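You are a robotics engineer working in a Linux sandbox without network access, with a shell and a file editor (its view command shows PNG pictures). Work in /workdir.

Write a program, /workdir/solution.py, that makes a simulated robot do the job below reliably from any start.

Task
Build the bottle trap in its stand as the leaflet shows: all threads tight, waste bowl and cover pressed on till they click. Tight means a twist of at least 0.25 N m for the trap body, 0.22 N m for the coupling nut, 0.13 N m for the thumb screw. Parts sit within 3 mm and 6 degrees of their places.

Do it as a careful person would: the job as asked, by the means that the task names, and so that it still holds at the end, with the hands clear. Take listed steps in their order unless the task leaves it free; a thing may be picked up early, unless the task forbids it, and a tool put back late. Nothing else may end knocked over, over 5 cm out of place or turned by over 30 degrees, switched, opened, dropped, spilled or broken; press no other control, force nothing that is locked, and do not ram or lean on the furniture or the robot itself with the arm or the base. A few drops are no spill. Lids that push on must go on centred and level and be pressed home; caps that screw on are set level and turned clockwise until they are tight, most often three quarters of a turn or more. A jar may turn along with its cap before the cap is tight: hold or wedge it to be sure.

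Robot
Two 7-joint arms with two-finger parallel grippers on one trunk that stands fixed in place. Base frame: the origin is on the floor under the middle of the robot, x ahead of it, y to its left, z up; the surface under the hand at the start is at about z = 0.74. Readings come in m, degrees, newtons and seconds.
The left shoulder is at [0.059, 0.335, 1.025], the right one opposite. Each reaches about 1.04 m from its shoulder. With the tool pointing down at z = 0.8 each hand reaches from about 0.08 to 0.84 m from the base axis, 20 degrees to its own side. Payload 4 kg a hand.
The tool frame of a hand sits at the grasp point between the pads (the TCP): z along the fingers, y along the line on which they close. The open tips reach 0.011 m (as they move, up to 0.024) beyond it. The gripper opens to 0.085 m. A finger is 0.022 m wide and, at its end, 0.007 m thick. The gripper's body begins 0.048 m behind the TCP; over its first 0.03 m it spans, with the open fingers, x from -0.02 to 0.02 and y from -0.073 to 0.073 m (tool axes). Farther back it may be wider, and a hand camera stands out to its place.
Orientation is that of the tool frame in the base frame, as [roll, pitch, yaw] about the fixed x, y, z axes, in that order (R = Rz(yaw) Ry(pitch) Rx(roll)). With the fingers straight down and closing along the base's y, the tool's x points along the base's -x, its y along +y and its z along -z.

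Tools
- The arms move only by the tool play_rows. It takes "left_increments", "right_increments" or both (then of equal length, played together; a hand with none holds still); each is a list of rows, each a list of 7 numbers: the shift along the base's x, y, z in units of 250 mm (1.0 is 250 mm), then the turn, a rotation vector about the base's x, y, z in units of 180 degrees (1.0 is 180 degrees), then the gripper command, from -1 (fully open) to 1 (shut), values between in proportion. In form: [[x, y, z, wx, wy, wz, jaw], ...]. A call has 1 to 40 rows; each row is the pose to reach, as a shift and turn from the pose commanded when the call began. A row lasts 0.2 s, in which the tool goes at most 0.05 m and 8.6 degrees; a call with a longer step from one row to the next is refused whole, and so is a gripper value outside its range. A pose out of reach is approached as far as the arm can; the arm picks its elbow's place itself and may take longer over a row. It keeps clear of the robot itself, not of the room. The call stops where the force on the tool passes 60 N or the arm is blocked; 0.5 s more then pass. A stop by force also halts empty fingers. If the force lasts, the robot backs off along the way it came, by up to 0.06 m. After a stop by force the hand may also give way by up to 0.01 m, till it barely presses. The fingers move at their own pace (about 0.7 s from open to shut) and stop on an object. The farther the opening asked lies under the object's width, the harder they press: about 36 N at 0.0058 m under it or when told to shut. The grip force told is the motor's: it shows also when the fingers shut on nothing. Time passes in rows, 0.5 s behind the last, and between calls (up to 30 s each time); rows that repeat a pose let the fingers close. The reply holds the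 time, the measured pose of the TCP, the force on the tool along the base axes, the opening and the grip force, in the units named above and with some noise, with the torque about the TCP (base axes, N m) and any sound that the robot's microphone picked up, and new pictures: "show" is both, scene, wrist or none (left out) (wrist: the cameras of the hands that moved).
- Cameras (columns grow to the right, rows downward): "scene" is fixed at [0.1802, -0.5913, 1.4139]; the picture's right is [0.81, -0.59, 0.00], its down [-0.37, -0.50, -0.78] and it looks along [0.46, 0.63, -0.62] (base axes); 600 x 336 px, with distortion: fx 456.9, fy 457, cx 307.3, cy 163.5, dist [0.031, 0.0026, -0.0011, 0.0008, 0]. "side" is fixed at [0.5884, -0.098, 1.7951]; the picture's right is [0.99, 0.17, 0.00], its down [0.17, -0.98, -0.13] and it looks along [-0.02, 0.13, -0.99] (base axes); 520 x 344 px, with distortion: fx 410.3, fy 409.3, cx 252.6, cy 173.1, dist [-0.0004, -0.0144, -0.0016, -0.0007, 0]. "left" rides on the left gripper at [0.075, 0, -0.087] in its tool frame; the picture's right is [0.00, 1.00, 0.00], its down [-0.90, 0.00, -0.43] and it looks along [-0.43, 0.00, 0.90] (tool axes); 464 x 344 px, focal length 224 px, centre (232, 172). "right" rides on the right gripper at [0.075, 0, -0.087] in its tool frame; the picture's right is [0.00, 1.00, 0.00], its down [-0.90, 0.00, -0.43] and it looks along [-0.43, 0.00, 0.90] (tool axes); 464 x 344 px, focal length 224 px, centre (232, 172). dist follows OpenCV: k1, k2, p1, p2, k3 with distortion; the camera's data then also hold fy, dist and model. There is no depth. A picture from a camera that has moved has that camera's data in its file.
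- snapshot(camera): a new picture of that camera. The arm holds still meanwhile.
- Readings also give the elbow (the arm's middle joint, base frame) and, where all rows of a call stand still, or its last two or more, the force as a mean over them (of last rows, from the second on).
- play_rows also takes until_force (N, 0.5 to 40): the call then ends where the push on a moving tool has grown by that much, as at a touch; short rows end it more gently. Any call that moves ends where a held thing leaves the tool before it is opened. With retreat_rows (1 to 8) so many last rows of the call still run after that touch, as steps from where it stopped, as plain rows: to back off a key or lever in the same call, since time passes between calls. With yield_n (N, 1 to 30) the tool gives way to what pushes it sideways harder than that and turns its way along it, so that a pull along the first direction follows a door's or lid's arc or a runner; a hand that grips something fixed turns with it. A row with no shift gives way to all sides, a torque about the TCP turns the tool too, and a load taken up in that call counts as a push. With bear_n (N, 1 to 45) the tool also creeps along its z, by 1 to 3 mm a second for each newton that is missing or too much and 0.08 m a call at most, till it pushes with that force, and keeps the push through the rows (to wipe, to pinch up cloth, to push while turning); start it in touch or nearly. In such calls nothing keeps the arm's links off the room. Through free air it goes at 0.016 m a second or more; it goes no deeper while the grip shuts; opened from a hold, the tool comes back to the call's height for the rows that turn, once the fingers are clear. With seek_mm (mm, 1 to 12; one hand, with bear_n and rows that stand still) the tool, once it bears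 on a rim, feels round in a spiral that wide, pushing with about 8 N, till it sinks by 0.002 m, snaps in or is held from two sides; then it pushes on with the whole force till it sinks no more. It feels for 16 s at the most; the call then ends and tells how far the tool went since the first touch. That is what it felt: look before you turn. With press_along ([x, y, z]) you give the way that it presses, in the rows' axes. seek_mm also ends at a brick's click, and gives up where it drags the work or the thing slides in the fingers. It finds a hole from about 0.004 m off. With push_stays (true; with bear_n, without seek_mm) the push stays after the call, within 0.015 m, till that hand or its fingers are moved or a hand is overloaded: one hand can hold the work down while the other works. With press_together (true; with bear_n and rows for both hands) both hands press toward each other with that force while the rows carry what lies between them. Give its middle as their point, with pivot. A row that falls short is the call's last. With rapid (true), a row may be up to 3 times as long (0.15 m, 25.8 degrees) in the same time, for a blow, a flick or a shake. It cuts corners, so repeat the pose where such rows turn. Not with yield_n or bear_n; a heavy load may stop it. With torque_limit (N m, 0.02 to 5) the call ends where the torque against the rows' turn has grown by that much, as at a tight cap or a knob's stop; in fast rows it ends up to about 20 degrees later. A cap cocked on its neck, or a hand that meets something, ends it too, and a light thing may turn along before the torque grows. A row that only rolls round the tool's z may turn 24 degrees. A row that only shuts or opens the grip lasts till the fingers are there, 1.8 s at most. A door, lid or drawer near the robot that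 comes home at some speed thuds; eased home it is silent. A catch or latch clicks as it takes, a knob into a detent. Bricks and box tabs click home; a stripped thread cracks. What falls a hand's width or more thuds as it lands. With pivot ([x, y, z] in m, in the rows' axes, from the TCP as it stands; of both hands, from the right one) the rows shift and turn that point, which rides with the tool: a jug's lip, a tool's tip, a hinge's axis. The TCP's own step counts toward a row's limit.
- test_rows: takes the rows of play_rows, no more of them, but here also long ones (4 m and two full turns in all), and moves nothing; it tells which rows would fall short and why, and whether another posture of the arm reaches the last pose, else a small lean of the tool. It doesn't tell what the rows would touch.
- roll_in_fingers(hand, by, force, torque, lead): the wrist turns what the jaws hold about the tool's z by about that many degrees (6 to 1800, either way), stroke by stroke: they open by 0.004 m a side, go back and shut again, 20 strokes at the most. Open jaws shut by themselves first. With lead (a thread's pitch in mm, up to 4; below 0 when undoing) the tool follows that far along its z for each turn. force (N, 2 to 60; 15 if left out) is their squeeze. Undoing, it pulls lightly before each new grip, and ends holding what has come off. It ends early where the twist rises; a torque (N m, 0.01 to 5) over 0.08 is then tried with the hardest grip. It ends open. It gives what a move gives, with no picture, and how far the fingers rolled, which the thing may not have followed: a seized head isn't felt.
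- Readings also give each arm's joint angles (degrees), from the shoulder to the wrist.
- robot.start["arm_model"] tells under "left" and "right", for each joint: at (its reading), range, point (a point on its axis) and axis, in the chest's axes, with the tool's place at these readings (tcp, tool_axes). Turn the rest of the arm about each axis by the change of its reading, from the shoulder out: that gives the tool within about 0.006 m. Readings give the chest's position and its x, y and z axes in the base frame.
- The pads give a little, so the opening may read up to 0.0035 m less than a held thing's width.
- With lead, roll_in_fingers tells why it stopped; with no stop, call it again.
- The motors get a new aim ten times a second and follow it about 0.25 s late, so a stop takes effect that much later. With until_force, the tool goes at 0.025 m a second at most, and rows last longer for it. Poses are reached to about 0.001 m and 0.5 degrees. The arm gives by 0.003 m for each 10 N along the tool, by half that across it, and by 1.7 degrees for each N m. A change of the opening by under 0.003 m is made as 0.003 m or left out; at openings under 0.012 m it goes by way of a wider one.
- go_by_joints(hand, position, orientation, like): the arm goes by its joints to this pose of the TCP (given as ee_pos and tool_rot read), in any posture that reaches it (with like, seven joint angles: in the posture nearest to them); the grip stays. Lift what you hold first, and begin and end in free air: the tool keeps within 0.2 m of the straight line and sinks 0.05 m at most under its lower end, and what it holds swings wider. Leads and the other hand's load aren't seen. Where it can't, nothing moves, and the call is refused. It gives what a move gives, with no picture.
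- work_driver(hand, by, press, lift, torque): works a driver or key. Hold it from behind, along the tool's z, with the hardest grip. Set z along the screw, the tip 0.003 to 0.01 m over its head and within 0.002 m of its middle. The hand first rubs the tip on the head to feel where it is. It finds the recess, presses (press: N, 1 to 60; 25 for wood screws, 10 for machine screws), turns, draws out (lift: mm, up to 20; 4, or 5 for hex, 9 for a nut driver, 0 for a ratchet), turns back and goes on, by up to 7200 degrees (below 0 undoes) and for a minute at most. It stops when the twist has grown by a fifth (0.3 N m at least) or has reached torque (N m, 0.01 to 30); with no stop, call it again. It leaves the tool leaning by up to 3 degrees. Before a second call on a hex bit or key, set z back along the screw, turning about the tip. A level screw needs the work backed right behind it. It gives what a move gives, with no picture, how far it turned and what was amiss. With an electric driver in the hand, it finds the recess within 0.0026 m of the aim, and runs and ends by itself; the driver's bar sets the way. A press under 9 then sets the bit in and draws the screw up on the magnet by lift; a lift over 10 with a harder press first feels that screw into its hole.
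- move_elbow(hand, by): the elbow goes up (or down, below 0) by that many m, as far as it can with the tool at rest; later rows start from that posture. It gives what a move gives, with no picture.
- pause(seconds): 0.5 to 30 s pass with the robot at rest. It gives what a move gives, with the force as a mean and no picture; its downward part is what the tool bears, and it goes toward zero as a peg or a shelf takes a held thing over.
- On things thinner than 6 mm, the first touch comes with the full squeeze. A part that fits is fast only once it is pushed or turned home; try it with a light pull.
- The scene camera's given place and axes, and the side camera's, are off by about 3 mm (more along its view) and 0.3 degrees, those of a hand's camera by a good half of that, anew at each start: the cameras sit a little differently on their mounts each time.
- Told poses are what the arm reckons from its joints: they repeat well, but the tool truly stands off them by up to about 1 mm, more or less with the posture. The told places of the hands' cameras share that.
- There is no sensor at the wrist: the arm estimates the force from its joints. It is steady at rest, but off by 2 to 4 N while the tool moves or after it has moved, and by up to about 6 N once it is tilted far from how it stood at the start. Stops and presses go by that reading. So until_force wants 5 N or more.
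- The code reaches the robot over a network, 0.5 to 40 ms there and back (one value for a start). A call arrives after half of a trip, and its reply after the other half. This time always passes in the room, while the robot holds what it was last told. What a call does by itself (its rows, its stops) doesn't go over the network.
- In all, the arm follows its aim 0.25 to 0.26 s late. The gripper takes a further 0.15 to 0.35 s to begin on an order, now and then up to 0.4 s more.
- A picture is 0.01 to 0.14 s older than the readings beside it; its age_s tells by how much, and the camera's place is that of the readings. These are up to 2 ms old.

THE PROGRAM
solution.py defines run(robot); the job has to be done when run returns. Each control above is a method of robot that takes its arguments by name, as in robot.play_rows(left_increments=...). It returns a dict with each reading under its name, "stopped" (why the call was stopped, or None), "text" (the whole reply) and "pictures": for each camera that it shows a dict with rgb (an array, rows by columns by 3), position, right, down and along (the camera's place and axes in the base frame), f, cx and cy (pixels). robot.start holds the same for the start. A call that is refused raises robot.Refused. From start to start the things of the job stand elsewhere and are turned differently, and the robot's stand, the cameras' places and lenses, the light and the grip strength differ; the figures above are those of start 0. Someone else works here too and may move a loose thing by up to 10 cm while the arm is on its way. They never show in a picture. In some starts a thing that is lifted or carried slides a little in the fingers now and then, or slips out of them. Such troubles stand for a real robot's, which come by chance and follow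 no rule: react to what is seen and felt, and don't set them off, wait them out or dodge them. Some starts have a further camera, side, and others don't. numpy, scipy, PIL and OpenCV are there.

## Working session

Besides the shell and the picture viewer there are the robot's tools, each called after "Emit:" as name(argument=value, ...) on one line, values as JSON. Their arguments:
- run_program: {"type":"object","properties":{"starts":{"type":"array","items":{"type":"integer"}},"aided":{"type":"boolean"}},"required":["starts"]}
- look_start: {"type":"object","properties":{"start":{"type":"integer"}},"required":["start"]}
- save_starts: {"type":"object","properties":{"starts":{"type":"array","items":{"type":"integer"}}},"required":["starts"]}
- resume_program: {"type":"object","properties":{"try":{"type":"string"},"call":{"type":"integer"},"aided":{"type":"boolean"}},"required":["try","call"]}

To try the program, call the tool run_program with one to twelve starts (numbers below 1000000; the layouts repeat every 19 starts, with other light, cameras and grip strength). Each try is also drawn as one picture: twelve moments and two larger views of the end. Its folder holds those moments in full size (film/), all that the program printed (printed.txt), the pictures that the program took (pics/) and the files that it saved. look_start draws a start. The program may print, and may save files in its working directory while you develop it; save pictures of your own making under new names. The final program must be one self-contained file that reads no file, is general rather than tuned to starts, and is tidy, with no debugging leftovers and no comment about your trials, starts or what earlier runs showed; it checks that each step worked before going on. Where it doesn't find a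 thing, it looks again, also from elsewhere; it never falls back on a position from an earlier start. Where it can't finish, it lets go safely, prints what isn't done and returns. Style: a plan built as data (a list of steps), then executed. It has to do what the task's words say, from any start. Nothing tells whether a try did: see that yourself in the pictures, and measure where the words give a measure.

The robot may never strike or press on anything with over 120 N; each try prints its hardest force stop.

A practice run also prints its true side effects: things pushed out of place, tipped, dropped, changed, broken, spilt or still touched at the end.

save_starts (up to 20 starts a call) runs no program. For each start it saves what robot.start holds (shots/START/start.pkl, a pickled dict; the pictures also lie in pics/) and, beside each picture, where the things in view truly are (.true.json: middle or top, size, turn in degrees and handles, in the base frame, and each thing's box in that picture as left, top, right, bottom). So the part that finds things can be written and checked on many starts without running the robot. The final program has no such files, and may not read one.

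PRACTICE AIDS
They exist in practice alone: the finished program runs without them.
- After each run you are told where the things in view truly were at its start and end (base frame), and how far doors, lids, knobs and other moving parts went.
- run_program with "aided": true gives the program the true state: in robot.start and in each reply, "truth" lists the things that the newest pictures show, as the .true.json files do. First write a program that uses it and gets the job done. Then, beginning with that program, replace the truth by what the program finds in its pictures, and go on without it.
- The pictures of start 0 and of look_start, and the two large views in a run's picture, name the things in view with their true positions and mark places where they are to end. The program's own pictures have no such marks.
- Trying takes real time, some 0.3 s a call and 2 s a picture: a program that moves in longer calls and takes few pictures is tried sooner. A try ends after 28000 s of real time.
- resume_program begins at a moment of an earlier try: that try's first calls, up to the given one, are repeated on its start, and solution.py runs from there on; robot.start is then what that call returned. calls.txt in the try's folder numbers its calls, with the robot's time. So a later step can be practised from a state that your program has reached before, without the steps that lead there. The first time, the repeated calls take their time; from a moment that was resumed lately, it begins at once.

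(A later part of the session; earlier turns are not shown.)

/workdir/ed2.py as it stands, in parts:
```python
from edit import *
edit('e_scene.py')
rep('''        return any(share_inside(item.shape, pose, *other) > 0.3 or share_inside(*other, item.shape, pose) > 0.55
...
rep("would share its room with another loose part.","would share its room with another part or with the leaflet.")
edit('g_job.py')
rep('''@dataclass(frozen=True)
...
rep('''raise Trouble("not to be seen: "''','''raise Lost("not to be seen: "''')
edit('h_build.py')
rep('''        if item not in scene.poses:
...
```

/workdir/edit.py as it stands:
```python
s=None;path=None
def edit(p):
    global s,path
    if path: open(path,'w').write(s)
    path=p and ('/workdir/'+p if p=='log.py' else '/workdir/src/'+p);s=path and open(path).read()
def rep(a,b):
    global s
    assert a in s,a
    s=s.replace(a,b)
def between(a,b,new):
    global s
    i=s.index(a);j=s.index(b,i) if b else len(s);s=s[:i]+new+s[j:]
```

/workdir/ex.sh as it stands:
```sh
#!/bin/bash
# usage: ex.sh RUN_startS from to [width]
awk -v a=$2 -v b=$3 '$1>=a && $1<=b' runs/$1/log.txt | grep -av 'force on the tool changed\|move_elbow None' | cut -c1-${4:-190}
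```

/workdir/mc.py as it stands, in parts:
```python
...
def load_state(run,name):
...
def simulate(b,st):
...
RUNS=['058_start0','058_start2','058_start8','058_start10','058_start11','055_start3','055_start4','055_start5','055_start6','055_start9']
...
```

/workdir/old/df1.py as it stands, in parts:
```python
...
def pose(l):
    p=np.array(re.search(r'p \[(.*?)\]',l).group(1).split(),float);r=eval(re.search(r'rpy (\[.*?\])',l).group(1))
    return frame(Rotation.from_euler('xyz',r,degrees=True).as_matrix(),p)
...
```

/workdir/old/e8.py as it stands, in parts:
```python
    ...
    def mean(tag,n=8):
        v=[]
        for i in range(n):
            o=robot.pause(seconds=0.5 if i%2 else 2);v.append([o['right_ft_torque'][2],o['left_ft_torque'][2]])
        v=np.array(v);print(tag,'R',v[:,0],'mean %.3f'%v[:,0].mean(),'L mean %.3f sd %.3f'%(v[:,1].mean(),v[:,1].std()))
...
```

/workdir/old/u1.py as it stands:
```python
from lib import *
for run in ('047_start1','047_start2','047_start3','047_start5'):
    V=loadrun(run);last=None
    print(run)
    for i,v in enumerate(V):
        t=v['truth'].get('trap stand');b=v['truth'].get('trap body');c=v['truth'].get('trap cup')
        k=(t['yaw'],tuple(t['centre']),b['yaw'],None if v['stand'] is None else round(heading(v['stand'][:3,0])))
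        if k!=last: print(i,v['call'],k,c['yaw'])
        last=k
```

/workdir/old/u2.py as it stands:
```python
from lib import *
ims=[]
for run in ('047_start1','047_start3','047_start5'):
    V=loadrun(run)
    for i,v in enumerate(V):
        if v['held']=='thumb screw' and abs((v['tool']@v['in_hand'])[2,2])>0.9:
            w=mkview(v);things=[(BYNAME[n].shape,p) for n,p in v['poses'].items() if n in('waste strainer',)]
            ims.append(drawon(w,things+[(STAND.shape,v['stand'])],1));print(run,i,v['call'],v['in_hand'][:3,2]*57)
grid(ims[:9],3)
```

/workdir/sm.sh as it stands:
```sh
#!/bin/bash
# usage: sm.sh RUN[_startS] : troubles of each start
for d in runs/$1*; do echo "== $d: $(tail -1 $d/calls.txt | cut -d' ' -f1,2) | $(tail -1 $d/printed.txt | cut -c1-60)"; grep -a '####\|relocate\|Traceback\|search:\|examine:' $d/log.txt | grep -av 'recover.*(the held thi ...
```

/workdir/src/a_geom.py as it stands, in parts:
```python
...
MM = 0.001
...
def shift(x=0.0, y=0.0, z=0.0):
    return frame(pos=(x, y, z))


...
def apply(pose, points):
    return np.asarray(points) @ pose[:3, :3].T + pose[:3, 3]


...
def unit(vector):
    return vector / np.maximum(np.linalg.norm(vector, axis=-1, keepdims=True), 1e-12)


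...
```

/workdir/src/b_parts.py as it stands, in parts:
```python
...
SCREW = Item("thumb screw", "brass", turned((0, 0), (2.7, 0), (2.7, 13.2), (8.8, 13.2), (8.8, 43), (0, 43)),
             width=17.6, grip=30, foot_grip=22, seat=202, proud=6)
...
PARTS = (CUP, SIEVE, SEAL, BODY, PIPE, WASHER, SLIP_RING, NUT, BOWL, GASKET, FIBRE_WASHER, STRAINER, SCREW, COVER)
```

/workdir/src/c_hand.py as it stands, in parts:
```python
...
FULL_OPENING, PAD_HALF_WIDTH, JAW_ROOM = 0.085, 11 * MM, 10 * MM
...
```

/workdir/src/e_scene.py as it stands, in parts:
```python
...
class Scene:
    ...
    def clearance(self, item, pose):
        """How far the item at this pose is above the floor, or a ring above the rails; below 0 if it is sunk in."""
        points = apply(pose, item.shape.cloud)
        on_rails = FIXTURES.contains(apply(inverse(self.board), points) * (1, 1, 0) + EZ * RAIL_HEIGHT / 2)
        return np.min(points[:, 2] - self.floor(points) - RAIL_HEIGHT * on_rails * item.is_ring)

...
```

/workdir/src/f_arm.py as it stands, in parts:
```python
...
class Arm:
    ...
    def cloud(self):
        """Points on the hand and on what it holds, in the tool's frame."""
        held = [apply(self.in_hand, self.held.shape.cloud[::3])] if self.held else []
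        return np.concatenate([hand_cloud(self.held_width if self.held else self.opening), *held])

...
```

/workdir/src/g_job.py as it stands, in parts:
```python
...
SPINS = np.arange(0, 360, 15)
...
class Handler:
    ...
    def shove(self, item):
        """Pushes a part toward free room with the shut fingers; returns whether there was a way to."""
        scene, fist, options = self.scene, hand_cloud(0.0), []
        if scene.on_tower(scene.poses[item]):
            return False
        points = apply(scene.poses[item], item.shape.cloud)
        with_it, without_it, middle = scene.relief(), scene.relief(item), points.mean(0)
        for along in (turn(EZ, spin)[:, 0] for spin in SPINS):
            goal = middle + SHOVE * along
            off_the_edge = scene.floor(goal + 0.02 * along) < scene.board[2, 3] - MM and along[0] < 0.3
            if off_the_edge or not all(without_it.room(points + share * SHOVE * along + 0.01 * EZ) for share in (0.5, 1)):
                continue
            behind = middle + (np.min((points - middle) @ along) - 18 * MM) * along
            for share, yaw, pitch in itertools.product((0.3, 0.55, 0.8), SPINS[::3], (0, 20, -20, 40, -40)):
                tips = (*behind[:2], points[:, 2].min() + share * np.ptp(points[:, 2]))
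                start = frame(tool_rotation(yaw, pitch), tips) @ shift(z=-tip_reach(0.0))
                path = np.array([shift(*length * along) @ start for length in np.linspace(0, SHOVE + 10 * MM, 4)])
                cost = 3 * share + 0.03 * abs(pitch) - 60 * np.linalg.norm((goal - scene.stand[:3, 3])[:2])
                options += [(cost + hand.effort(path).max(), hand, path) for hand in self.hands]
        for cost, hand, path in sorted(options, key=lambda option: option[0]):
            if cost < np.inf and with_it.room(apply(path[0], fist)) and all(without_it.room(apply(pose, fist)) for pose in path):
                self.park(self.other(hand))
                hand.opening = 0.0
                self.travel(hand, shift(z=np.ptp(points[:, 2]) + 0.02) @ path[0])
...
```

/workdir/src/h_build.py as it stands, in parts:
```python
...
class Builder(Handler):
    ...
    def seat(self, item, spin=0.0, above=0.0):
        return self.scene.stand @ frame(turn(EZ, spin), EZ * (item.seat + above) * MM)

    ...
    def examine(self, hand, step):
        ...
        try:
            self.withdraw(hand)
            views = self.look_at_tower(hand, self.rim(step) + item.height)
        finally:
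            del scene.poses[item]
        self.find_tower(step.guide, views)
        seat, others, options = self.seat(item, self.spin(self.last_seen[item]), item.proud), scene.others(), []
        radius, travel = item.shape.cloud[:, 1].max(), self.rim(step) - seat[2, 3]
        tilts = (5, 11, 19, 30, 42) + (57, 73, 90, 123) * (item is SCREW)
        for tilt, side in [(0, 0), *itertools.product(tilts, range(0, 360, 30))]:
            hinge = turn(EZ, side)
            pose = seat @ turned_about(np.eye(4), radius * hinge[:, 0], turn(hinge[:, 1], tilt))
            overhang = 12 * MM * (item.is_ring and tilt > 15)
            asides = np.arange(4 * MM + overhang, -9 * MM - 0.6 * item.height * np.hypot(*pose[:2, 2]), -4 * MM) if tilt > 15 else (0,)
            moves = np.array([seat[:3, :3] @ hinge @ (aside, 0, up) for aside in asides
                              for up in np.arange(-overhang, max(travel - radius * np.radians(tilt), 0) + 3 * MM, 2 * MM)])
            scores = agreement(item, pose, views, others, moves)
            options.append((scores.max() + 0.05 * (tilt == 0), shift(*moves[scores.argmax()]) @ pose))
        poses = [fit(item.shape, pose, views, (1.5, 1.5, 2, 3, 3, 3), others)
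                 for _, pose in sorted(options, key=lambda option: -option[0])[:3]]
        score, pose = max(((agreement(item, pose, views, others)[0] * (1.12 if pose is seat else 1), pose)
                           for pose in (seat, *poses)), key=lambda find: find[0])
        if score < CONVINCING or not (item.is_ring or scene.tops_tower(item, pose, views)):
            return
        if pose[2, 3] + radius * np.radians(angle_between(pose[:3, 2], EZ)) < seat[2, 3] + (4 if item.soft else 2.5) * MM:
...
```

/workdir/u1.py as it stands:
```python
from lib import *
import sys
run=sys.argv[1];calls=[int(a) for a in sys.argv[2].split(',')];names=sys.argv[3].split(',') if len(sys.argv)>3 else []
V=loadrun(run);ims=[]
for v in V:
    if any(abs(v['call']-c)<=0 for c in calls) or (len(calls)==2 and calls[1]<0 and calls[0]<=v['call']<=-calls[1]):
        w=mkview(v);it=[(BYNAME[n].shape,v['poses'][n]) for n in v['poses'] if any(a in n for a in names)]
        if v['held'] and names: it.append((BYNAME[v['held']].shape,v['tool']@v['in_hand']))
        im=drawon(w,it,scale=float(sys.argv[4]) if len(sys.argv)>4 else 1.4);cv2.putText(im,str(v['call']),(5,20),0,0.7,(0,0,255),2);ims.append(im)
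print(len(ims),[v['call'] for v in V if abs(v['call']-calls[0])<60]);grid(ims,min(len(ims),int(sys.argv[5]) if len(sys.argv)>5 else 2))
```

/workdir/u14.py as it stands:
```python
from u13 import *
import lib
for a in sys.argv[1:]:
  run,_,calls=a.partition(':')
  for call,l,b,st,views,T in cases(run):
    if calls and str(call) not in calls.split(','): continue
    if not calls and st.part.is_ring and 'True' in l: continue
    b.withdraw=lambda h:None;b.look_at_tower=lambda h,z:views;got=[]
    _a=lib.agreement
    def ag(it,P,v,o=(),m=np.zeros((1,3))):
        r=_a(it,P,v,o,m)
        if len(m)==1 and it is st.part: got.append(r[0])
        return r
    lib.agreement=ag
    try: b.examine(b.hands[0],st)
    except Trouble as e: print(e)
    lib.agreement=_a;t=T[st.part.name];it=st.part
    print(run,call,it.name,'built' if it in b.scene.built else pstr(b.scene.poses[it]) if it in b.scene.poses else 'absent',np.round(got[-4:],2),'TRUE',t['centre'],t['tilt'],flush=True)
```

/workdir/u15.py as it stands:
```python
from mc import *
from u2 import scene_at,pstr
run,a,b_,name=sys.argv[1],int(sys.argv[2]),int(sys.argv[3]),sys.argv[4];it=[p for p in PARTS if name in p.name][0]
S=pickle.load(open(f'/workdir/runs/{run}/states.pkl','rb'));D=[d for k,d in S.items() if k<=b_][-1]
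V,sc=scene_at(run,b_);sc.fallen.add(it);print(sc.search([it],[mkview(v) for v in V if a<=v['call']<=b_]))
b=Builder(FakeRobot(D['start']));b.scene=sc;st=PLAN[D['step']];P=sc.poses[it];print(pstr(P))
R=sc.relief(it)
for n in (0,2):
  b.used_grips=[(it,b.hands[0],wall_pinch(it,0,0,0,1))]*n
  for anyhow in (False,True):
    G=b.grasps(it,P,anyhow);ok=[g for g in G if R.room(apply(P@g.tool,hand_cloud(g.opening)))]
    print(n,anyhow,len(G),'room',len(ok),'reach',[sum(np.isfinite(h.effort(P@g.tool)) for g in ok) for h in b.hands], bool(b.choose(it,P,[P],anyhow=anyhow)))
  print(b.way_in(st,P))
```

View /workdir/v/a.png

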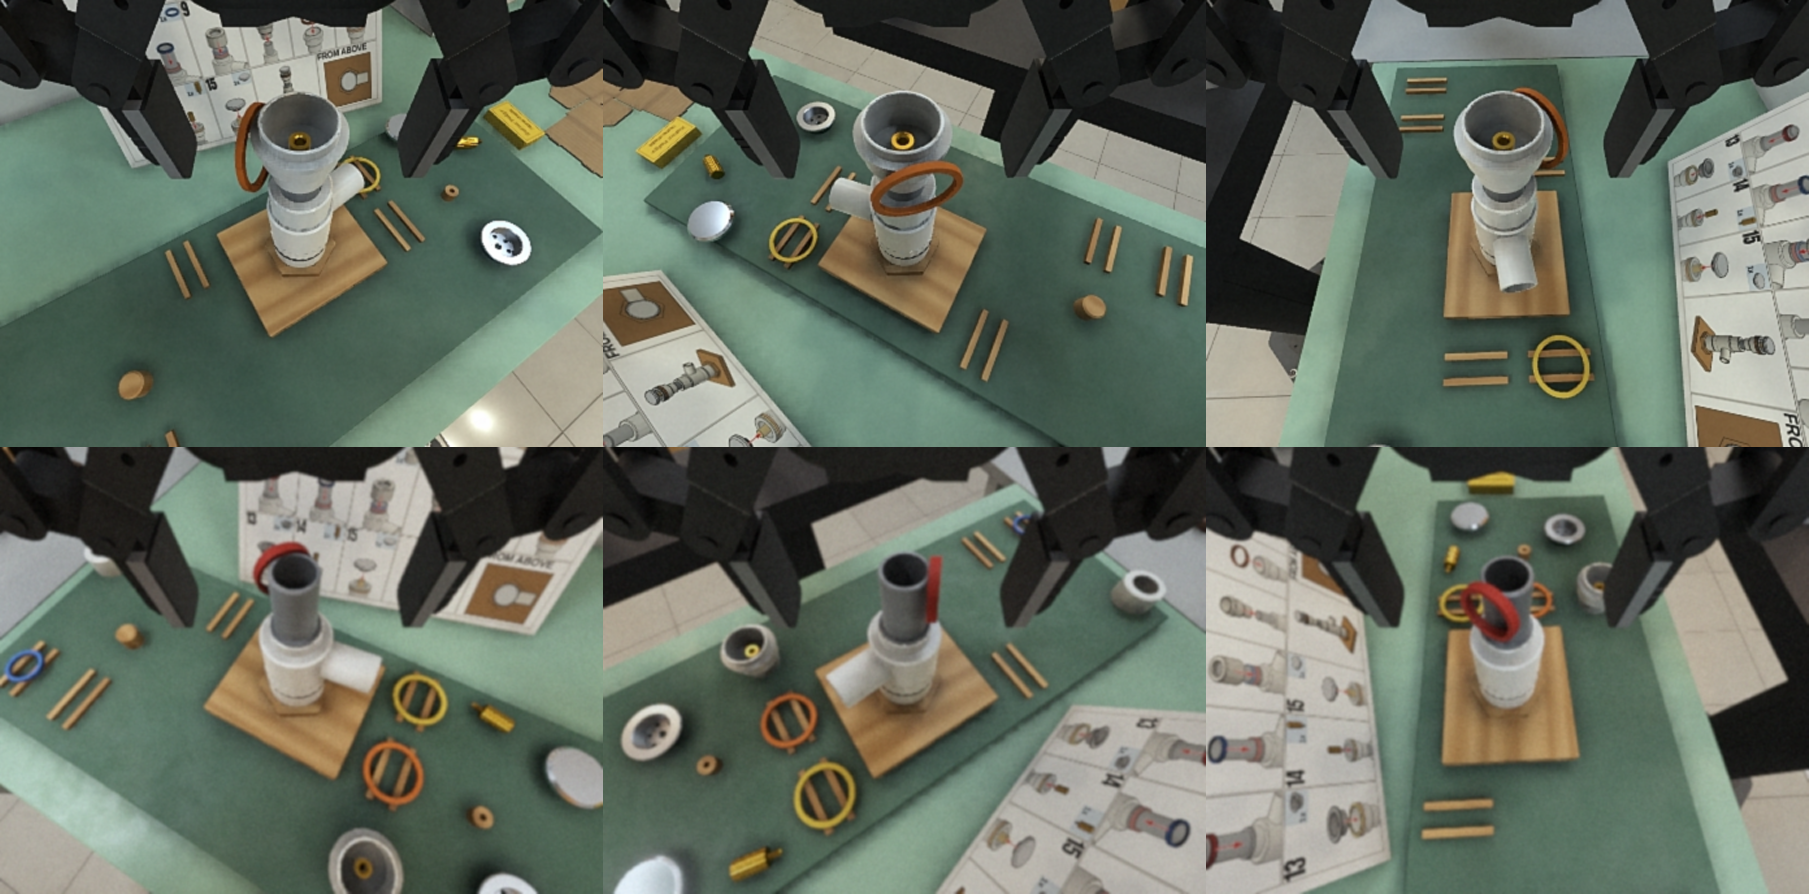

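```bash
cd /workdir && ./ex.sh 066_start93 1235 1372 210 | grep -v find_tower | tail -24; for s in 90 95; do N=200 W=130 ./sm.sh 066_start$s | grep -v "left the fingers\|Misplaced"; done
```

```text
1248 1765.9    pick waste gasket right pitch 0 w 8 cost 5.6 posture [ 0.48 31.24 61.  ] -> [  0.64  82.46 -60.47]
1254 1783.9      confirm: 0.62/0.80 [ 537.1 -183.8  761.9] yaw -1.6 tilt 11.7 TRUE [ 536. -182.] yaw -113.0 tilt 13 z [0.755, 0.775]
1257 1786.8      confirm: 0.81/0.80 [ 536.4 -182.2  762. ] yaw -2.7 tilt 11.7 TRUE [ 536. -182.] yaw -113.0 tilt 13 z [0.755, 0.775]
1273 1799.1      grip: r [ 555.9 -173.9  791.4] F[ 0.9 -2.  -1.5] T[0.42 0.26 0.01] w 7.3 g 32
1278 1808.1    check_held: in hand [-0.3 26.2 24.6] axis [  0.33  -0.81 -57.29] | [ 588.4 -104.8 1000.2] yaw 149.8 tilt 0.8 TRUE [ 587. -103.] yaw 35.0 tilt 1 z [1.0, 1.006]
1281 1810.8    #### DROP waste gasket foot [596.9 -38.6 995.6] from tower 13
1283 1813.3  recover #### Trouble('the waste gasket has left the fingers')
1285 1815.3    let_go  part [596.9 -38.4 996.7] yaw 149.7 tilt 0.5
1300 1838.2    examine: False 0.28/0.80 [596.5 -35.7 979. ] yaw 150.5 tilt 31.1 TRUE [593. -35.] yaw 30.0 tilt 40 z [0.949, 1.005]
1300 1838.2  place ==== waste gasket
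1300 1838.2    pick waste gasket left pitch 0 w 8 cost 5.1 posture [  0.67  88.11 103.29] -> [ 0.69 91.9  52.53]
1308 1858.6      confirm: 0.68/0.80 [593.8 -33.7 978.9] yaw 151.5 tilt 31.1 TRUE [593. -35.] yaw 30.0 tilt 40 z [0.949, 1.005]
1311 1860.4      confirm: 0.67/0.80 [594.  -33.9 978.9] yaw 153.3 tilt 31.1 TRUE [593. -35.] yaw 30.0 tilt 40 z [0.949, 1.005]
1314 1864.2      feel: True l [ 576.   -10.9 1005.6] F[-2.3 -1.2  1.5] T[0.12 0.11 0.33] w 17.5 g 0 goal [575.9 -10.4 999.7] 
1315 1865.1  recover #### Trouble('the fingers met something beside the waste gasket')
1331 1889.2    examine: False 0.29/0.80 [596.4 -35.7 978.9] yaw 150.5 tilt 31.4 TRUE [593. -34.] yaw 30.0 tilt 40 z [0.949, 1.005]
1331 1889.2  place ==== waste gasket
1331 1889.2    pick waste gasket left pitch 0 w 8 cost 5.5 posture [  0.72  99.67 -84.38] -> [ 0.69 91.87 52.53]
1336 1903.2      confirm: 0.68/0.80 [595.7 -33.7 978.8] yaw 152.0 tilt 31.4 TRUE [593. -34.] yaw 30.0 tilt 40 z [0.949, 1.005]
1339 1905.1      confirm: 0.69/0.80 [595.  -33.4 978.8] yaw 152.8 tilt 31.4 TRUE [593. -34.] yaw 30.0 tilt 40 z [0.949, 1.005]
1351 1915.6  recover #### Trouble('the fingers missed the waste gasket')
1369 1941.1    examine: False 0.20/0.80 ABSENT TRUE [608. -27.] yaw -60.0 tilt 94 z [0.912, 0.986]
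1369 1941.1  place ==== waste gasket
1369 1941.1    search ['waste gasket']
== runs/066_start90: 1663 2359.5 | The bottle trap is built.
76 #### DROP trap cup foot [580.4 10.7 801.4] from tower 9
96 examine: False 0.61/0.77 [581.5 9.1 787.8] yaw -0.5 tilt 20.7 TRUE [587. -1.] yaw -94.0 tilt 22 z [0.771, 0.855]
213 #### DROP cup seal foot [588.3 -2.8 854.6] from tower 6
234 examine: False 0.41/0.58 [586.7 -1.4 834.8] yaw -26.7 tilt 30.2 TRUE [588. -2.] yaw -127.0 tilt 34 z [0.809, 0.86]
263 examine: True 0.78/0.58 [585. 0.1 816. ] yaw -30.0 tilt 0.0 TRUE [586. 2.] yaw -121.0 tilt 0 z [0.816, 0.821]
263 relocate trap body, {upright: True}
263 relocate trap body, {}
303 search: [trap body, [446.1 180.8 788.7] yaw -9.0 tilt 91.3, TRUE [460. 138.] yaw -10.0 tilt 90 z [0.741, 0.821]]
303 relocate trap body, {upright: True}
349 search: [trap body, [445.5 107.4 756.4] yaw 31.8 tilt 0.0, TRUE [447. 106.] yaw 32.0 tilt 0 z [0.756, 0.832]]
367 search: [trap body, [440.4 77.9 756.4] yaw 30.9 tilt 0.0, TRUE [442. 77.] yaw 31.0 tilt 0 z [0.756, 0.832]]
367 moved: trap body
398 #### DROP trap body foot [580.9 11.3 856.4] from tower 11
417 examine: False 0.08/0.70 ABSENT TRUE [450. 132.] yaw 97.0 tilt 90 z [0.741, 0.821]
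430 search: [trap body, [412.8 107.5 787.2] yaw 97.8 tilt 91.1, TRUE [450. 132.] yaw 97.0 tilt 90 z [0.741, 0.821]]
430 relocate trap body, {upright: True}
473 search: [trap body, [445.2 152.2 756.4] yaw -29.6 tilt 0.1, TRUE [447. 151.] yaw -30.0 tilt 0 z [0.756, 0.832]]
652 examine: False 0.23/0.75 ABSENT TRUE [615. 203.] yaw 149.0 tilt 0 z [0.756, 0.883]
666 search: [dip pipe, [613.4 203.7 756.4] yaw -2.9 tilt 0.0, TRUE [615. 203.] yaw 149.0 tilt 0 z [0.756, 0.883]]
750 examine: True 0.82/0.61 [585.3 1.5 899.6] yaw -45.1 tilt 0.0 TRUE [586. 0.] yaw -129.0 tilt 0 z [0.9, 0.907]
802 examine: True 0.76/0.68 [585.5 1.5 906.6] yaw -30.3 tilt 0.0 TRUE [586. 0.] yaw -121.0 tilt 0 z [0.907, 0.912]
1045 examine: True 0.68/0.79 [585.2 -0.5 974. ] yaw -0.0 tilt 0.0 TRUE [586. 1.] yaw -88.0 tilt 0 z [0.974, 0.979]
1074 #### DROP fibre washer foot [582.6 9.6 994.3] from tower 11
1093 examine: False 0.08/0.81 ABSENT TRUE [577. 144.] yaw -95.0 tilt 0 z [0.756, 0.76]
1108 search: [fibre washer, [575.6 144.7 756.4] yaw -0.0 tilt 0.0, TRUE [577. 144.] yaw -95.0 tilt 0 z [0.756, 0.76]]
1156 examine: False 0.82/0.81 [585.9 0.1 981.3] yaw -30.0 tilt 2.0 TRUE [587. -1.] yaw -124.0 tilt 2 z [0.978, 0.986]
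1188 examine: True 0.72/0.81 [585.5 1.6 978.8] yaw -30.0 tilt 0.0 TRUE [586. 0.] yaw -125.0 tilt 0 z [0.979, 0.983]
1217 relocate thumb screw, {}
1260 search: [thumb screw, [ 468.1 -316.6 765. ] yaw 24.0 tilt 90.0, TRUE [ 460. -296.] yaw -156.0 tilt 90 z [0.752, 0.778]]
1309 examine: True 0.68/0.66 [585.7 -1. 963.6] yaw -30.0 tilt 0.0 TRUE [587. 0.] yaw -156.0 tilt 0 z [0.964, 1.007]
1558 #### DROP waste cover foot [ 592. -9.7 1015.5] from tower 12
1577 examine: False 0.12/0.80 ABSENT TRUE [ 518. -235.] yaw -116.0 tilt 0 z [0.756, 0.775]
1589 search: [waste cover, [ 515.7 -235.8 756.4] yaw -0.0 tilt 0.0, TRUE [ 518. -235.] yaw -116.0 tilt 0 z [0.756, 0.775]]
== runs/066_start95: 1505 2056.9 | The bottle trap is built.
169 examine: False 0.64/0.59 [637.3 51.6 827.4] yaw -0.6 tilt 14.8 TRUE [636. 51.] yaw -86.0 tilt 15 z [0.816, 0.842]
198 examine: True 0.73/0.59 [637.5 51.4 816.1] yaw 0.2 tilt 0.0 TRUE [637. 50.] yaw -87.0 tilt 0 z [0.816, 0.821]
386 #### DROP pipe washer foot [632.1 53.7 960.7] from tower 7
405 examine: False 0.29/0.62 [629.4 53.6 945.2] yaw -54.3 tilt 45.5 TRUE [627. 54.] yaw -120.0 tilt 62 z [0.92, 0.972]
405 relocate pipe washer, {upright: True}
422 the fingers missed the pipe washer
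440 examine: False 0.05/0.62 ABSENT TRUE [571. 53.] yaw -121.0 tilt 0 z [0.776, 0.783]
453 search: [pipe washer, [571.2 53.8 775.7] yaw 0.0 tilt 0.0, TRUE [571. 53.] yaw -121.0 tilt 0 z [0.776, 0.783]]
500 examine: False 0.84/0.62 [638.6 51.4 947.2] yaw 44.2 tilt 13.9 TRUE [638. 50.] yaw -71.0 tilt 15 z [0.939, 0.96]
532 examine: False 0.81/0.62 [638.9 51.5 931. ] yaw 45.1 tilt 6.9 TRUE [639. 51.] yaw -72.0 tilt 8 z [0.926, 0.941]
561 examine: True 0.80/0.62 [638.8 51.4 899.7] yaw 44.9 tilt 0.0 TRUE [639. 52.] yaw -73.0 tilt 0 z [0.9, 0.907]
585 #### DROP slip ring foot [647.7 61. 960.7] from tower 13
603 examine: False 0.08/0.69 ABSENT TRUE [729. 123.] yaw -132.0 tilt 0 z [0.756, 0.761]
616 search: [slip ring, [730.1 123.6 756.3] yaw 0.0 tilt 0.0, TRUE [729. 123.] yaw -132.0 tilt 0 z [0.756, 0.761]]
661 examine: True 0.76/0.69 [638.6 51.2 906.7] yaw -104.9 tilt 0.0 TRUE [639. 51.] yaw 123.0 tilt 0 z [0.907, 0.912]
933 examine: True 0.62/0.75 [638.6 50.3 974.1] yaw -14.7 tilt 0.0 TRUE [638. 50.] yaw -104.0 tilt 0 z [0.974, 0.979]
952 search: [waste cover, [ 640. -217. 756.3] yaw -0.0 tilt 0.0, TRUE [ 639. -216.] yaw -1.0 tilt 0 z [0.756, 0.775]]
952 moved: waste cover
973 search: [waste cover, [ 640. -217.1 756.3] yaw 0.0 tilt 0.0, TRUE [ 639. -216.] yaw -1.0 tilt 0 z [0.756, 0.775]]
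973 moved: waste cover
1007 #### DROP fibre washer foot [630.6 51.6 995.6] from tower 9
1025 examine: False 0.13/0.80 ABSENT TRUE [531. 71.] yaw -94.0 tilt 180 z [0.756, 0.76]
1037 search: [fibre washer, [531.2 71.2 756.3] yaw -0.0 tilt 0.0, TRUE [531. 71.] yaw -94.0 tilt 180 z [0.756, 0.76]]
1091 examine: True 0.72/0.80 [638.8 50.3 978.9] yaw 75.4 tilt 0.0 TRUE [638. 49.] yaw -18.0 tilt 180 z [0.979, 0.983]
1133 relocate thumb screw, {}
1177 search: [thumb screw, [ 554. -257. 764.9] yaw 153.7 tilt 90.0, TRUE [ 543. -276.] yaw 153.0 tilt 90 z [0.756, 0.775]]
1241 examine: True 0.69/0.66 [640.5 48.4 963.7] yaw -29.8 tilt 0.0 TRUE [638. 50.] yaw -115.0 tilt 0 z [0.964, 1.007]
```

```bash
cd /workdir && python u1.py 066_start97 730,-741 "dip pipe" 1.3 2; python u15.py 066_start97 730 741 "dip pipe" | cut -c1-200
```

```text
4 [672, 675, 678, 681, 686, 689, 709, 718, 721, 725, 729, 732, 735, 738, 741, 748, 751, 754, 757, 763, 766, 769, 772, 775, 778, 781, 784, 787]
[]
[ 798. -232.  757.] yaw 4 tilt 88
0 False 0 room 0 reach [0, 0] False
0 True 372 room 3 reach [np.int64(0), np.int64(0)] False
None
2 False 0 room 0 reach [0, 0] False
2 True 372 room 3 reach [np.int64(0), np.int64(0)] False
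None
```

View /workdir/v/a.png

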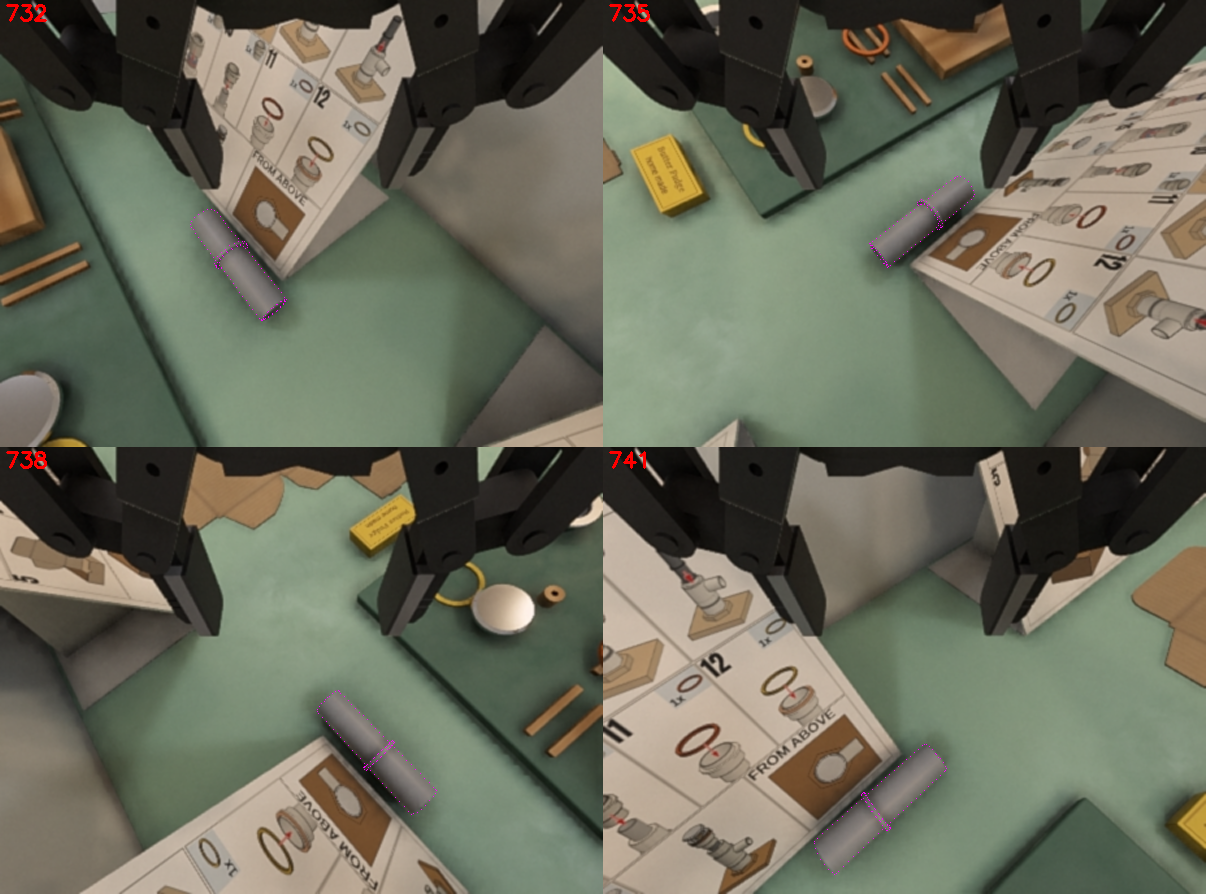

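```bash
cd /workdir && cat > /tmp/e6.py <<'E'
from edit import *
edit('e_scene.py')
rep('''        points = apply(pose, item.shape.cloud)
        on_rails =''','''        points = apply(pose, item.shape.cloud)
        points[:, :2] -= 2.5 * MM * unit(points[:, :2] - points[:, :2].mean(0))
        on_rails =''')
edit('h_build.py')
rep('''        tilts = (5, 11, 19, 30, 42) + (57, 73, 90, 123) * (item is SCREW)
''','''        tilts = (5, 11, 19, 30, 42) + (57, 73, 90) * (item is SCREW or item.is_ring) + (123,) * (item is SCREW)
''')
rep('''            overhang = 12 * MM * (item.is_ring and tilt > 15)
            asides = np.arange(4 * MM + overhang, -9 * MM - 0.6 * item.height * np.hypot(*pose[:2, 2]), -4 * MM) if tilt > 15 else (0,)
            moves = np.array([seat[:3, :3] @ hinge @ (aside, 0, up) for aside in asides
                              for up in np.arange(-overhang, max(travel - radius * np.radians(tilt), 0) + 3 * MM, 2 * MM)])
''','''            sine, hangs = np.hypot(*pose[:2, 2]), item.is_ring and tilt > 15
            asides = np.arange((4 + 8 * hangs) * MM, -9 * MM - 0.6 * item.height * sine, -4 * MM) if tilt > 15 else (0,)
            ups = np.arange(hangs * min(travel - 2 * radius * sine, 0), max(travel - radius * np.radians(tilt), 0) + 3 * MM, 2 * MM)
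            moves = np.array([seat[:3, :3] @ hinge @ (aside, 0, up) for aside in asides for up in ups])
''')
edit(None)
E
PYTHONPATH=. python /tmp/e6.py; grep -n "^def unit" -A3 src/a_geom.py; grep -n "^def fit" -A32 src/d_vision.py
cat > mc2.py <<'E'
from mc import *
for name in sys.argv[1].split(','):
    name=[p.name for p in PARTS if name in p.name][0];out=[];t0=time.time()
    for seed in range(int(sys.argv[2])):
        rng=np.random.default_rng(seed);b,st=load_state(RUNS[seed%len(RUNS)],name)
        if not b: continue
        sc=b.scene;it=st.part;r=it.shape.cloud[:,1].max()
        while True:
            xy=rng.uniform(-1,1,2)*(0.07,0.08)
            if np.hypot(*xy)>r+0.034: break
        sc.poses[it]=sc.stand@shift(*xy,0.02);t1=time.time()
        ok,ev=simulate(b,st);out.append((ok,len(ev)))
        if not ok or len(ev)>1: print('  ',name,seed,ok,(xy*1000).round(),'%.0fs'%(time.time()-t1),[e if isinstance(e,str) else e[1] for e in ev],flush=True)
    o=np.array(out);print(name,'ok %d/%d'%(o[:,0].sum(),len(o)),'picks',np.bincount(o[o[:,0]>0,1]),'%.0fs'%(time.time()-t0),flush=True)
E
nproc; for n in "cup seal" "pipe washer" "slip ring" gasket fibre; do timeout 500 python mc2.py "$n" 30 > "/tmp/m_$n" 2>&1 & done; wait; cat /tmp/m_* | cut -c1-150
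```

```text
43:def unit(vector):
44-    return vector / np.maximum(np.linalg.norm(vector, axis=-1, keepdims=True), 1e-12)
45-
46-
186:def fit(shape, pose, views, slack, others=(), radius=4.0, axes=np.eye(3), centre=None):
187-    """Moves a shape, within its slack, until its edges lie on those in the pictures."""
188-    centre = apply(pose, shape.middle) if centre is None else centre
189-    prior, twist, found = 1 / variances(slack), np.zeros(6), pose
190-    for step in range(9):
191-        if step in (0, 4):
192-            outlines = [view.outline(shape, found, others) for view in views]
193-        matrix, vector = np.diag(prior), -prior * twist
194-        for view, outline in zip(views, outlines):
195-            if len(outline[0]):
196-                points, gradient, offset, weight = view.measure(found, outline, max(1.5, radius * 0.72 ** step))
197-                rows = twist_rows(points, gradient, centre + axes @ twist[:3], axes)
198-                depth = np.r_[0.008 * (centre - view.eye) @ axes, 0, 0, 0]
199-                doubt = np.diag(variances((0.2, 0.2, 0.2, 0.4, 0.4, 0.1))) + np.outer(depth, depth)
200-                weighted = np.linalg.solve(np.eye(6) + (rows.T * weight) @ rows @ doubt, rows.T * weight)
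201-                matrix, vector = matrix + weighted @ rows, vector + weighted @ offset
202-        twist = twist + np.linalg.solve(matrix, vector)
203-        found = twisted(pose, twist, centre, axes)
204-    return found
205-
206-
207-def level_moves(reach, step):
208-    steps = np.arange(-reach, reach + step / 2, step)
209-    return np.array([(x, y, 0) for x in steps for y in steps])
210-
211-
212-def clearest(things, views, reach, others=()):
213-    """The level shift, within the reach, that puts the edges of these shapes and poses on the clearest ones seen."""
214-    moves = level_moves(reach, reach / 10)
215-    scores = sum(view.clarity(*thing, [*others, *(rest for rest in things if rest is not thing)], moves)
216-                 for thing in things for view in views)
217-    return shift(*moves[scores.argmax()])
218-
2
cup seal ok 30/30 picks [ 0 30] 9s
   fibre washer 6 False [68. 21.] 21s []
   fibre washer 10 True [ 64. -47.] 14s ['fibre washer', 'fibre washer']
   fibre washer 20 False [-13. -69.] 2s []
fibre washer ok 28/30 picks [ 0 27  1] 48s
   waste gasket 6 False [68. 21.] 43s ['fibre washer']
   waste gasket 11 False [ 14. -75.] 32s ['fibre washer', 'thumb screw']
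   waste gasket 15 False [-22. -73.] 37s ['fibre washer', 'thumb screw', 'waste strainer']
   waste gasket 16 False [ 17. -77.] 42s ['fibre washer', 'thumb screw', 'waste cover', 'thumb screw']
   waste gasket 18 False [-31. -67.] 4s ['thumb screw', 'fibre washer']
   waste gasket 20 False [-13. -69.] 2s ['fibre washer']
waste gasket ok 24/30 picks [ 0 24] 168s
   pipe washer 11 False [ 14. -75.] 77s ['fibre washer', 'waste gasket', 'waste bowl', 'thumb screw']
   pipe washer 18 False [-31. -67.] 10s ['waste gasket', 'thumb screw', 'fibre washer', 'waste bowl']
   pipe washer 20 False [-13. -69.] 5s ['waste gasket', 'fibre washer', 'waste bowl']
pipe washer ok 27/30 picks [ 0 27] 104s
   slip ring 4 False [62.  2.] 14s ['fibre washer', 'waste gasket']
   slip ring 6 False [68. 21.] 8s ['fibre washer']
   slip ring 10 True [ 64. -47.] 13s ['slip ring', 'slip ring']
   slip ring 20 False [-13. -69.] 9s ['waste gasket', 'fibre washer', 'waste bowl']
slip ring ok 27/30 picks [ 0 26  1] 55s
```

```bash
cd /workdir && cat > /tmp/e7.py <<'E'
from edit import *
edit('g_job.py')
rep('''"""Pushes a part toward free room with the shut fingers; returns whether there was a way to."""''','''"""Pushes a part toward free room with the shut fingers, a ring also from within; returns whether there was a way to."""''')
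rep('''            behind = middle + (np.min((points - middle) @ along) - 18 * MM) * along
            for share, yaw, pitch in itertools.product((0.3, 0.55, 0.8), SPINS[::3], (0, 20, -20, 40, -40)):
                tips = (*behind[:2], points[:, 2].min() + share * np.ptp(points[:, 2]))
''','''            spread = (points - middle) @ along
            leads = [spread.min() - 18 * MM] + [spread.max() - 20 * MM] * item.is_ring
            for lead, share, yaw, pitch in itertools.product(leads, (0.3, 0.55, 0.8), SPINS[::3], (0, 20, -20, 40, -40)):
                height = points[:, 2].min() + share * np.ptp(points[:, 2]) + PAD_HALF_WIDTH * np.sin(np.radians(abs(pitch)))
                tips = (*(middle + lead * along)[:2], height)
''')
edit(None)
E
PYTHONPATH=. python /tmp/e7.py; for n in "pipe washer,slip ring" gasket,fibre; do timeout 550 python mc2.py "$n" 30 > "/tmp/k_$n" 2>&1 & done; wait; cat /tmp/k_* | cut -c1-150
```

```text
   waste gasket 6 True [68. 21.] 9s ['shove', 'waste gasket']
   waste gasket 11 True [ 14. -75.] 10s ['shove', 'waste gasket']
   waste gasket 15 False [-22. -73.] 37s ['fibre washer', 'thumb screw', 'waste strainer']
   waste gasket 16 False [ 17. -77.] 42s ['fibre washer', 'thumb screw', 'waste cover', 'thumb screw']
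   waste gasket 18 False [-31. -67.] 4s ['thumb screw', 'fibre washer']
   waste gasket 20 False [-13. -69.] 2s ['fibre washer']
waste gasket ok 26/30 picks [ 0 24  2] 109s
   fibre washer 6 True [68. 21.] 9s ['shove', 'fibre washer']
   fibre washer 10 True [ 64. -47.] 6s ['fibre washer', 'fibre washer']
   fibre washer 20 False [-13. -69.] 1s []
fibre washer ok 29/30 picks [ 0 27  2] 20s
   pipe washer 11 False [ 14. -75.] 56s ['fibre washer', 'waste gasket', 'waste bowl', 'thumb screw']
   pipe washer 18 False [-31. -67.] 13s ['waste gasket', 'thumb screw', 'fibre washer', 'waste bowl']
   pipe washer 20 False [-13. -69.] 5s ['waste gasket', 'fibre washer', 'waste bowl']
pipe washer ok 27/30 picks [ 0 27] 81s
   slip ring 4 False [62.  2.] 8s ['fibre washer', 'waste gasket']
   slip ring 6 True [68. 21.] 2s ['shove', 'slip ring']
   slip ring 10 True [ 64. -47.] 6s ['slip ring', 'slip ring']
   slip ring 20 False [-13. -69.] 4s ['waste gasket', 'fibre washer', 'waste bowl']
slip ring ok 28/30 picks [ 0 26  2] 25s
```

```bash
cd /workdir && (timeout 560 python u14.py 066_start89 066_start90 066_start91:902,1241,1268,770 066_start93 066_start95 066_start96 > /tmp/q1 2>&1 & timeout 560 python u14.py 064_start70:278 064_start75 065_start78 065_start79 065_start80 065_start82 065_start84 065_start87:1030 > /tmp/q2 2>&1 & wait); cat /tmp/q1 /tmp/q2 | grep -a "seal\|washer\|ring\|gasket" | grep -v "absent \[0\.\(0\|1\| \)[0-9 ]* *0\.[01]" | sed 's/_start/:/; s/yaw *-\?[0-9]* //' | cut -c1-130
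```

```text
066:89 174 cup seal [587.   2. 831.] tilt 28 [0.28 0.61 0.65 0.46] TRUE [0.589, 0.001, 0.834] 26
066:90 234 cup seal [587.  -1. 834.] tilt 33 [0.28 0.69 0.47 0.41] TRUE [0.588, -0.002, 0.834] 34
066:90 1156 fibre washer [586.   0. 981.] tilt 2 [0.63 0.77 0.82 0.82] TRUE [0.587, -0.001, 0.982] 2
066:91 770 pipe washer [585. -49. 947.] tilt 19 [0.   0.82 0.75 0.82] TRUE [0.586, -0.047, 0.949] 19
066:91 902 slip ring [588. -50. 943.] tilt 42 [0.   0.44 0.47 0.47] TRUE [0.593, -0.046, 0.948] 50
066:91 1241 waste gasket [585. -50. 981.] tilt 10 [0.36 0.72 0.64 0.41] TRUE [0.585, -0.048, 0.982] 11
066:91 1268 waste gasket [586. -49. 980.] tilt 10 [0.47 0.75 0.74 0.51] TRUE [0.586, -0.048, 0.981] 9
066:93 185 cup seal [584. -52. 834.] tilt 34 [0.29 0.7  0.51 0.38] TRUE [0.581, -0.051, 0.835] 34
066:93 214 cup seal [586. -51. 829.] tilt 23 [0.36 0.65 0.59 0.55] TRUE [0.585, -0.052, 0.83] 24
066:93 622 pipe washer [586. -49. 939.] tilt 5 [0.   0.82 0.82 0.82] TRUE [0.586, -0.048, 0.942] 8
066:93 1300 waste gasket [594. -38. 976.] tilt 41 [0.   0.76 0.52 0.31] TRUE [0.593, -0.035, 0.977] 40
066:93 1331 waste gasket [594. -38. 976.] tilt 41 [0.   0.75 0.5  0.34] TRUE [0.593, -0.034, 0.977] 40
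066:93 1369 waste gasket absent [0.   0.31 0.35 0.35] TRUE [0.608, -0.027, 0.949] 94
066:93 1457 waste gasket [611. -35. 953.] tilt 91 [0.   0.26 0.39 0.28] TRUE [0.608, -0.027, 0.949] 94
066:95 169 cup seal [637.  52. 827.] tilt 15 [0.33 0.7  0.7  0.64] TRUE [0.636, 0.051, 0.829] 15
066:95 405 pipe washer absent [0.   0.26 0.22 0.34] TRUE [0.627, 0.054, 0.946] 62
066:95 500 pipe washer [639.  51. 947.] tilt 14 [0.02 0.86 0.85 0.84] TRUE [0.638, 0.05, 0.95] 15
066:95 532 pipe washer [639.  51. 931.] tilt 7 [0.   0.8  0.81 0.81] TRUE [0.639, 0.051, 0.933] 8
066:96 165 cup seal [586.   0. 827.] tilt 14 [0.33 0.65 0.63 0.64] TRUE [0.586, 0.001, 0.829] 15
066:96 415 pipe washer [593.  12. 937.] tilt 91 [0.11 0.53 0.38 0.22] TRUE [0.598, 0.016, 0.936] 87
066:96 500 pipe washer [595.   9. 932.] tilt 89 [0.14 0.48 0.4  0.29] TRUE [0.598, 0.016, 0.936] 87
064:70 278 cup seal [574.  26. 821.] tilt 90 [0.06 0.3  0.38 0.25] TRUE [0.577, 0.032, 0.82] 90
064:75 296 cup seal absent [0.15 0.27 0.17 0.16] TRUE [0.584, -0.013, 0.805] 74
065:78 168 cup seal [586.  51. 825.] tilt 13 [0.34 0.64 0.63 0.54] TRUE [0.586, 0.051, 0.827] 14
065:79 361 cup seal [637. -48. 827.] tilt 15 [0.33 0.66 0.66 0.66] TRUE [0.636, -0.049, 0.828] 16
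065:79 699 pipe washer [636. -48. 948.] tilt 33 [0.   0.84 0.82 0.55] TRUE [0.634, -0.047, 0.95] 34
065:80 176 cup seal [636. -48. 828.] tilt 15 [0.3  0.68 0.67 0.64] TRUE [0.635, -0.049, 0.829] 16
065:80 780 slip ring built [0.7  0.79 0.79 0.79] TRUE [0.636, -0.05, 0.909] 0
065:82 301 cup seal [586.  51. 827.] tilt 11 [0.38 0.69 0.69 0.69] TRUE [0.586, 0.051, 0.829] 12
065:82 683 pipe washer absent [0.   0.   0.03 0.03] TRUE [0.488, 0.236, 0.763] 10
065:82 780 pipe washer absent [0.   0.   0.03 0.03] TRUE [0.485, 0.246, 0.764] 13
065:82 943 slip ring [586.  50. 947.] tilt 15 [0.   0.84 0.85 0.84] TRUE [0.586, 0.049, 0.949] 16
065:82 1208 waste gasket [586.  49. 979.] tilt 8 [0.56 0.78 0.79 0.63] TRUE [0.586, 0.049, 0.981] 9
065:84 242 cup seal [685. -99. 828.] tilt 16 [0.26 0.62 0.55 0.63] TRUE [0.685, -0.097, 0.83] 18
065:84 552 pipe washer [686. -98. 947.] tilt 37 [0.   0.8  0.63 0.81] TRUE [0.684, -0.096, 0.95] 32
065:84 621 slip ring [686. -99. 946.] tilt 17 [0.   0.8  0.81 0.78] TRUE [0.686, -0.097, 0.948] 18
065:87 1030 waste gasket [632. -57. 980.] tilt 20 [0.14 0.69 0.64 0.38] TRUE [0.633, -0.058, 0.98] 24
```

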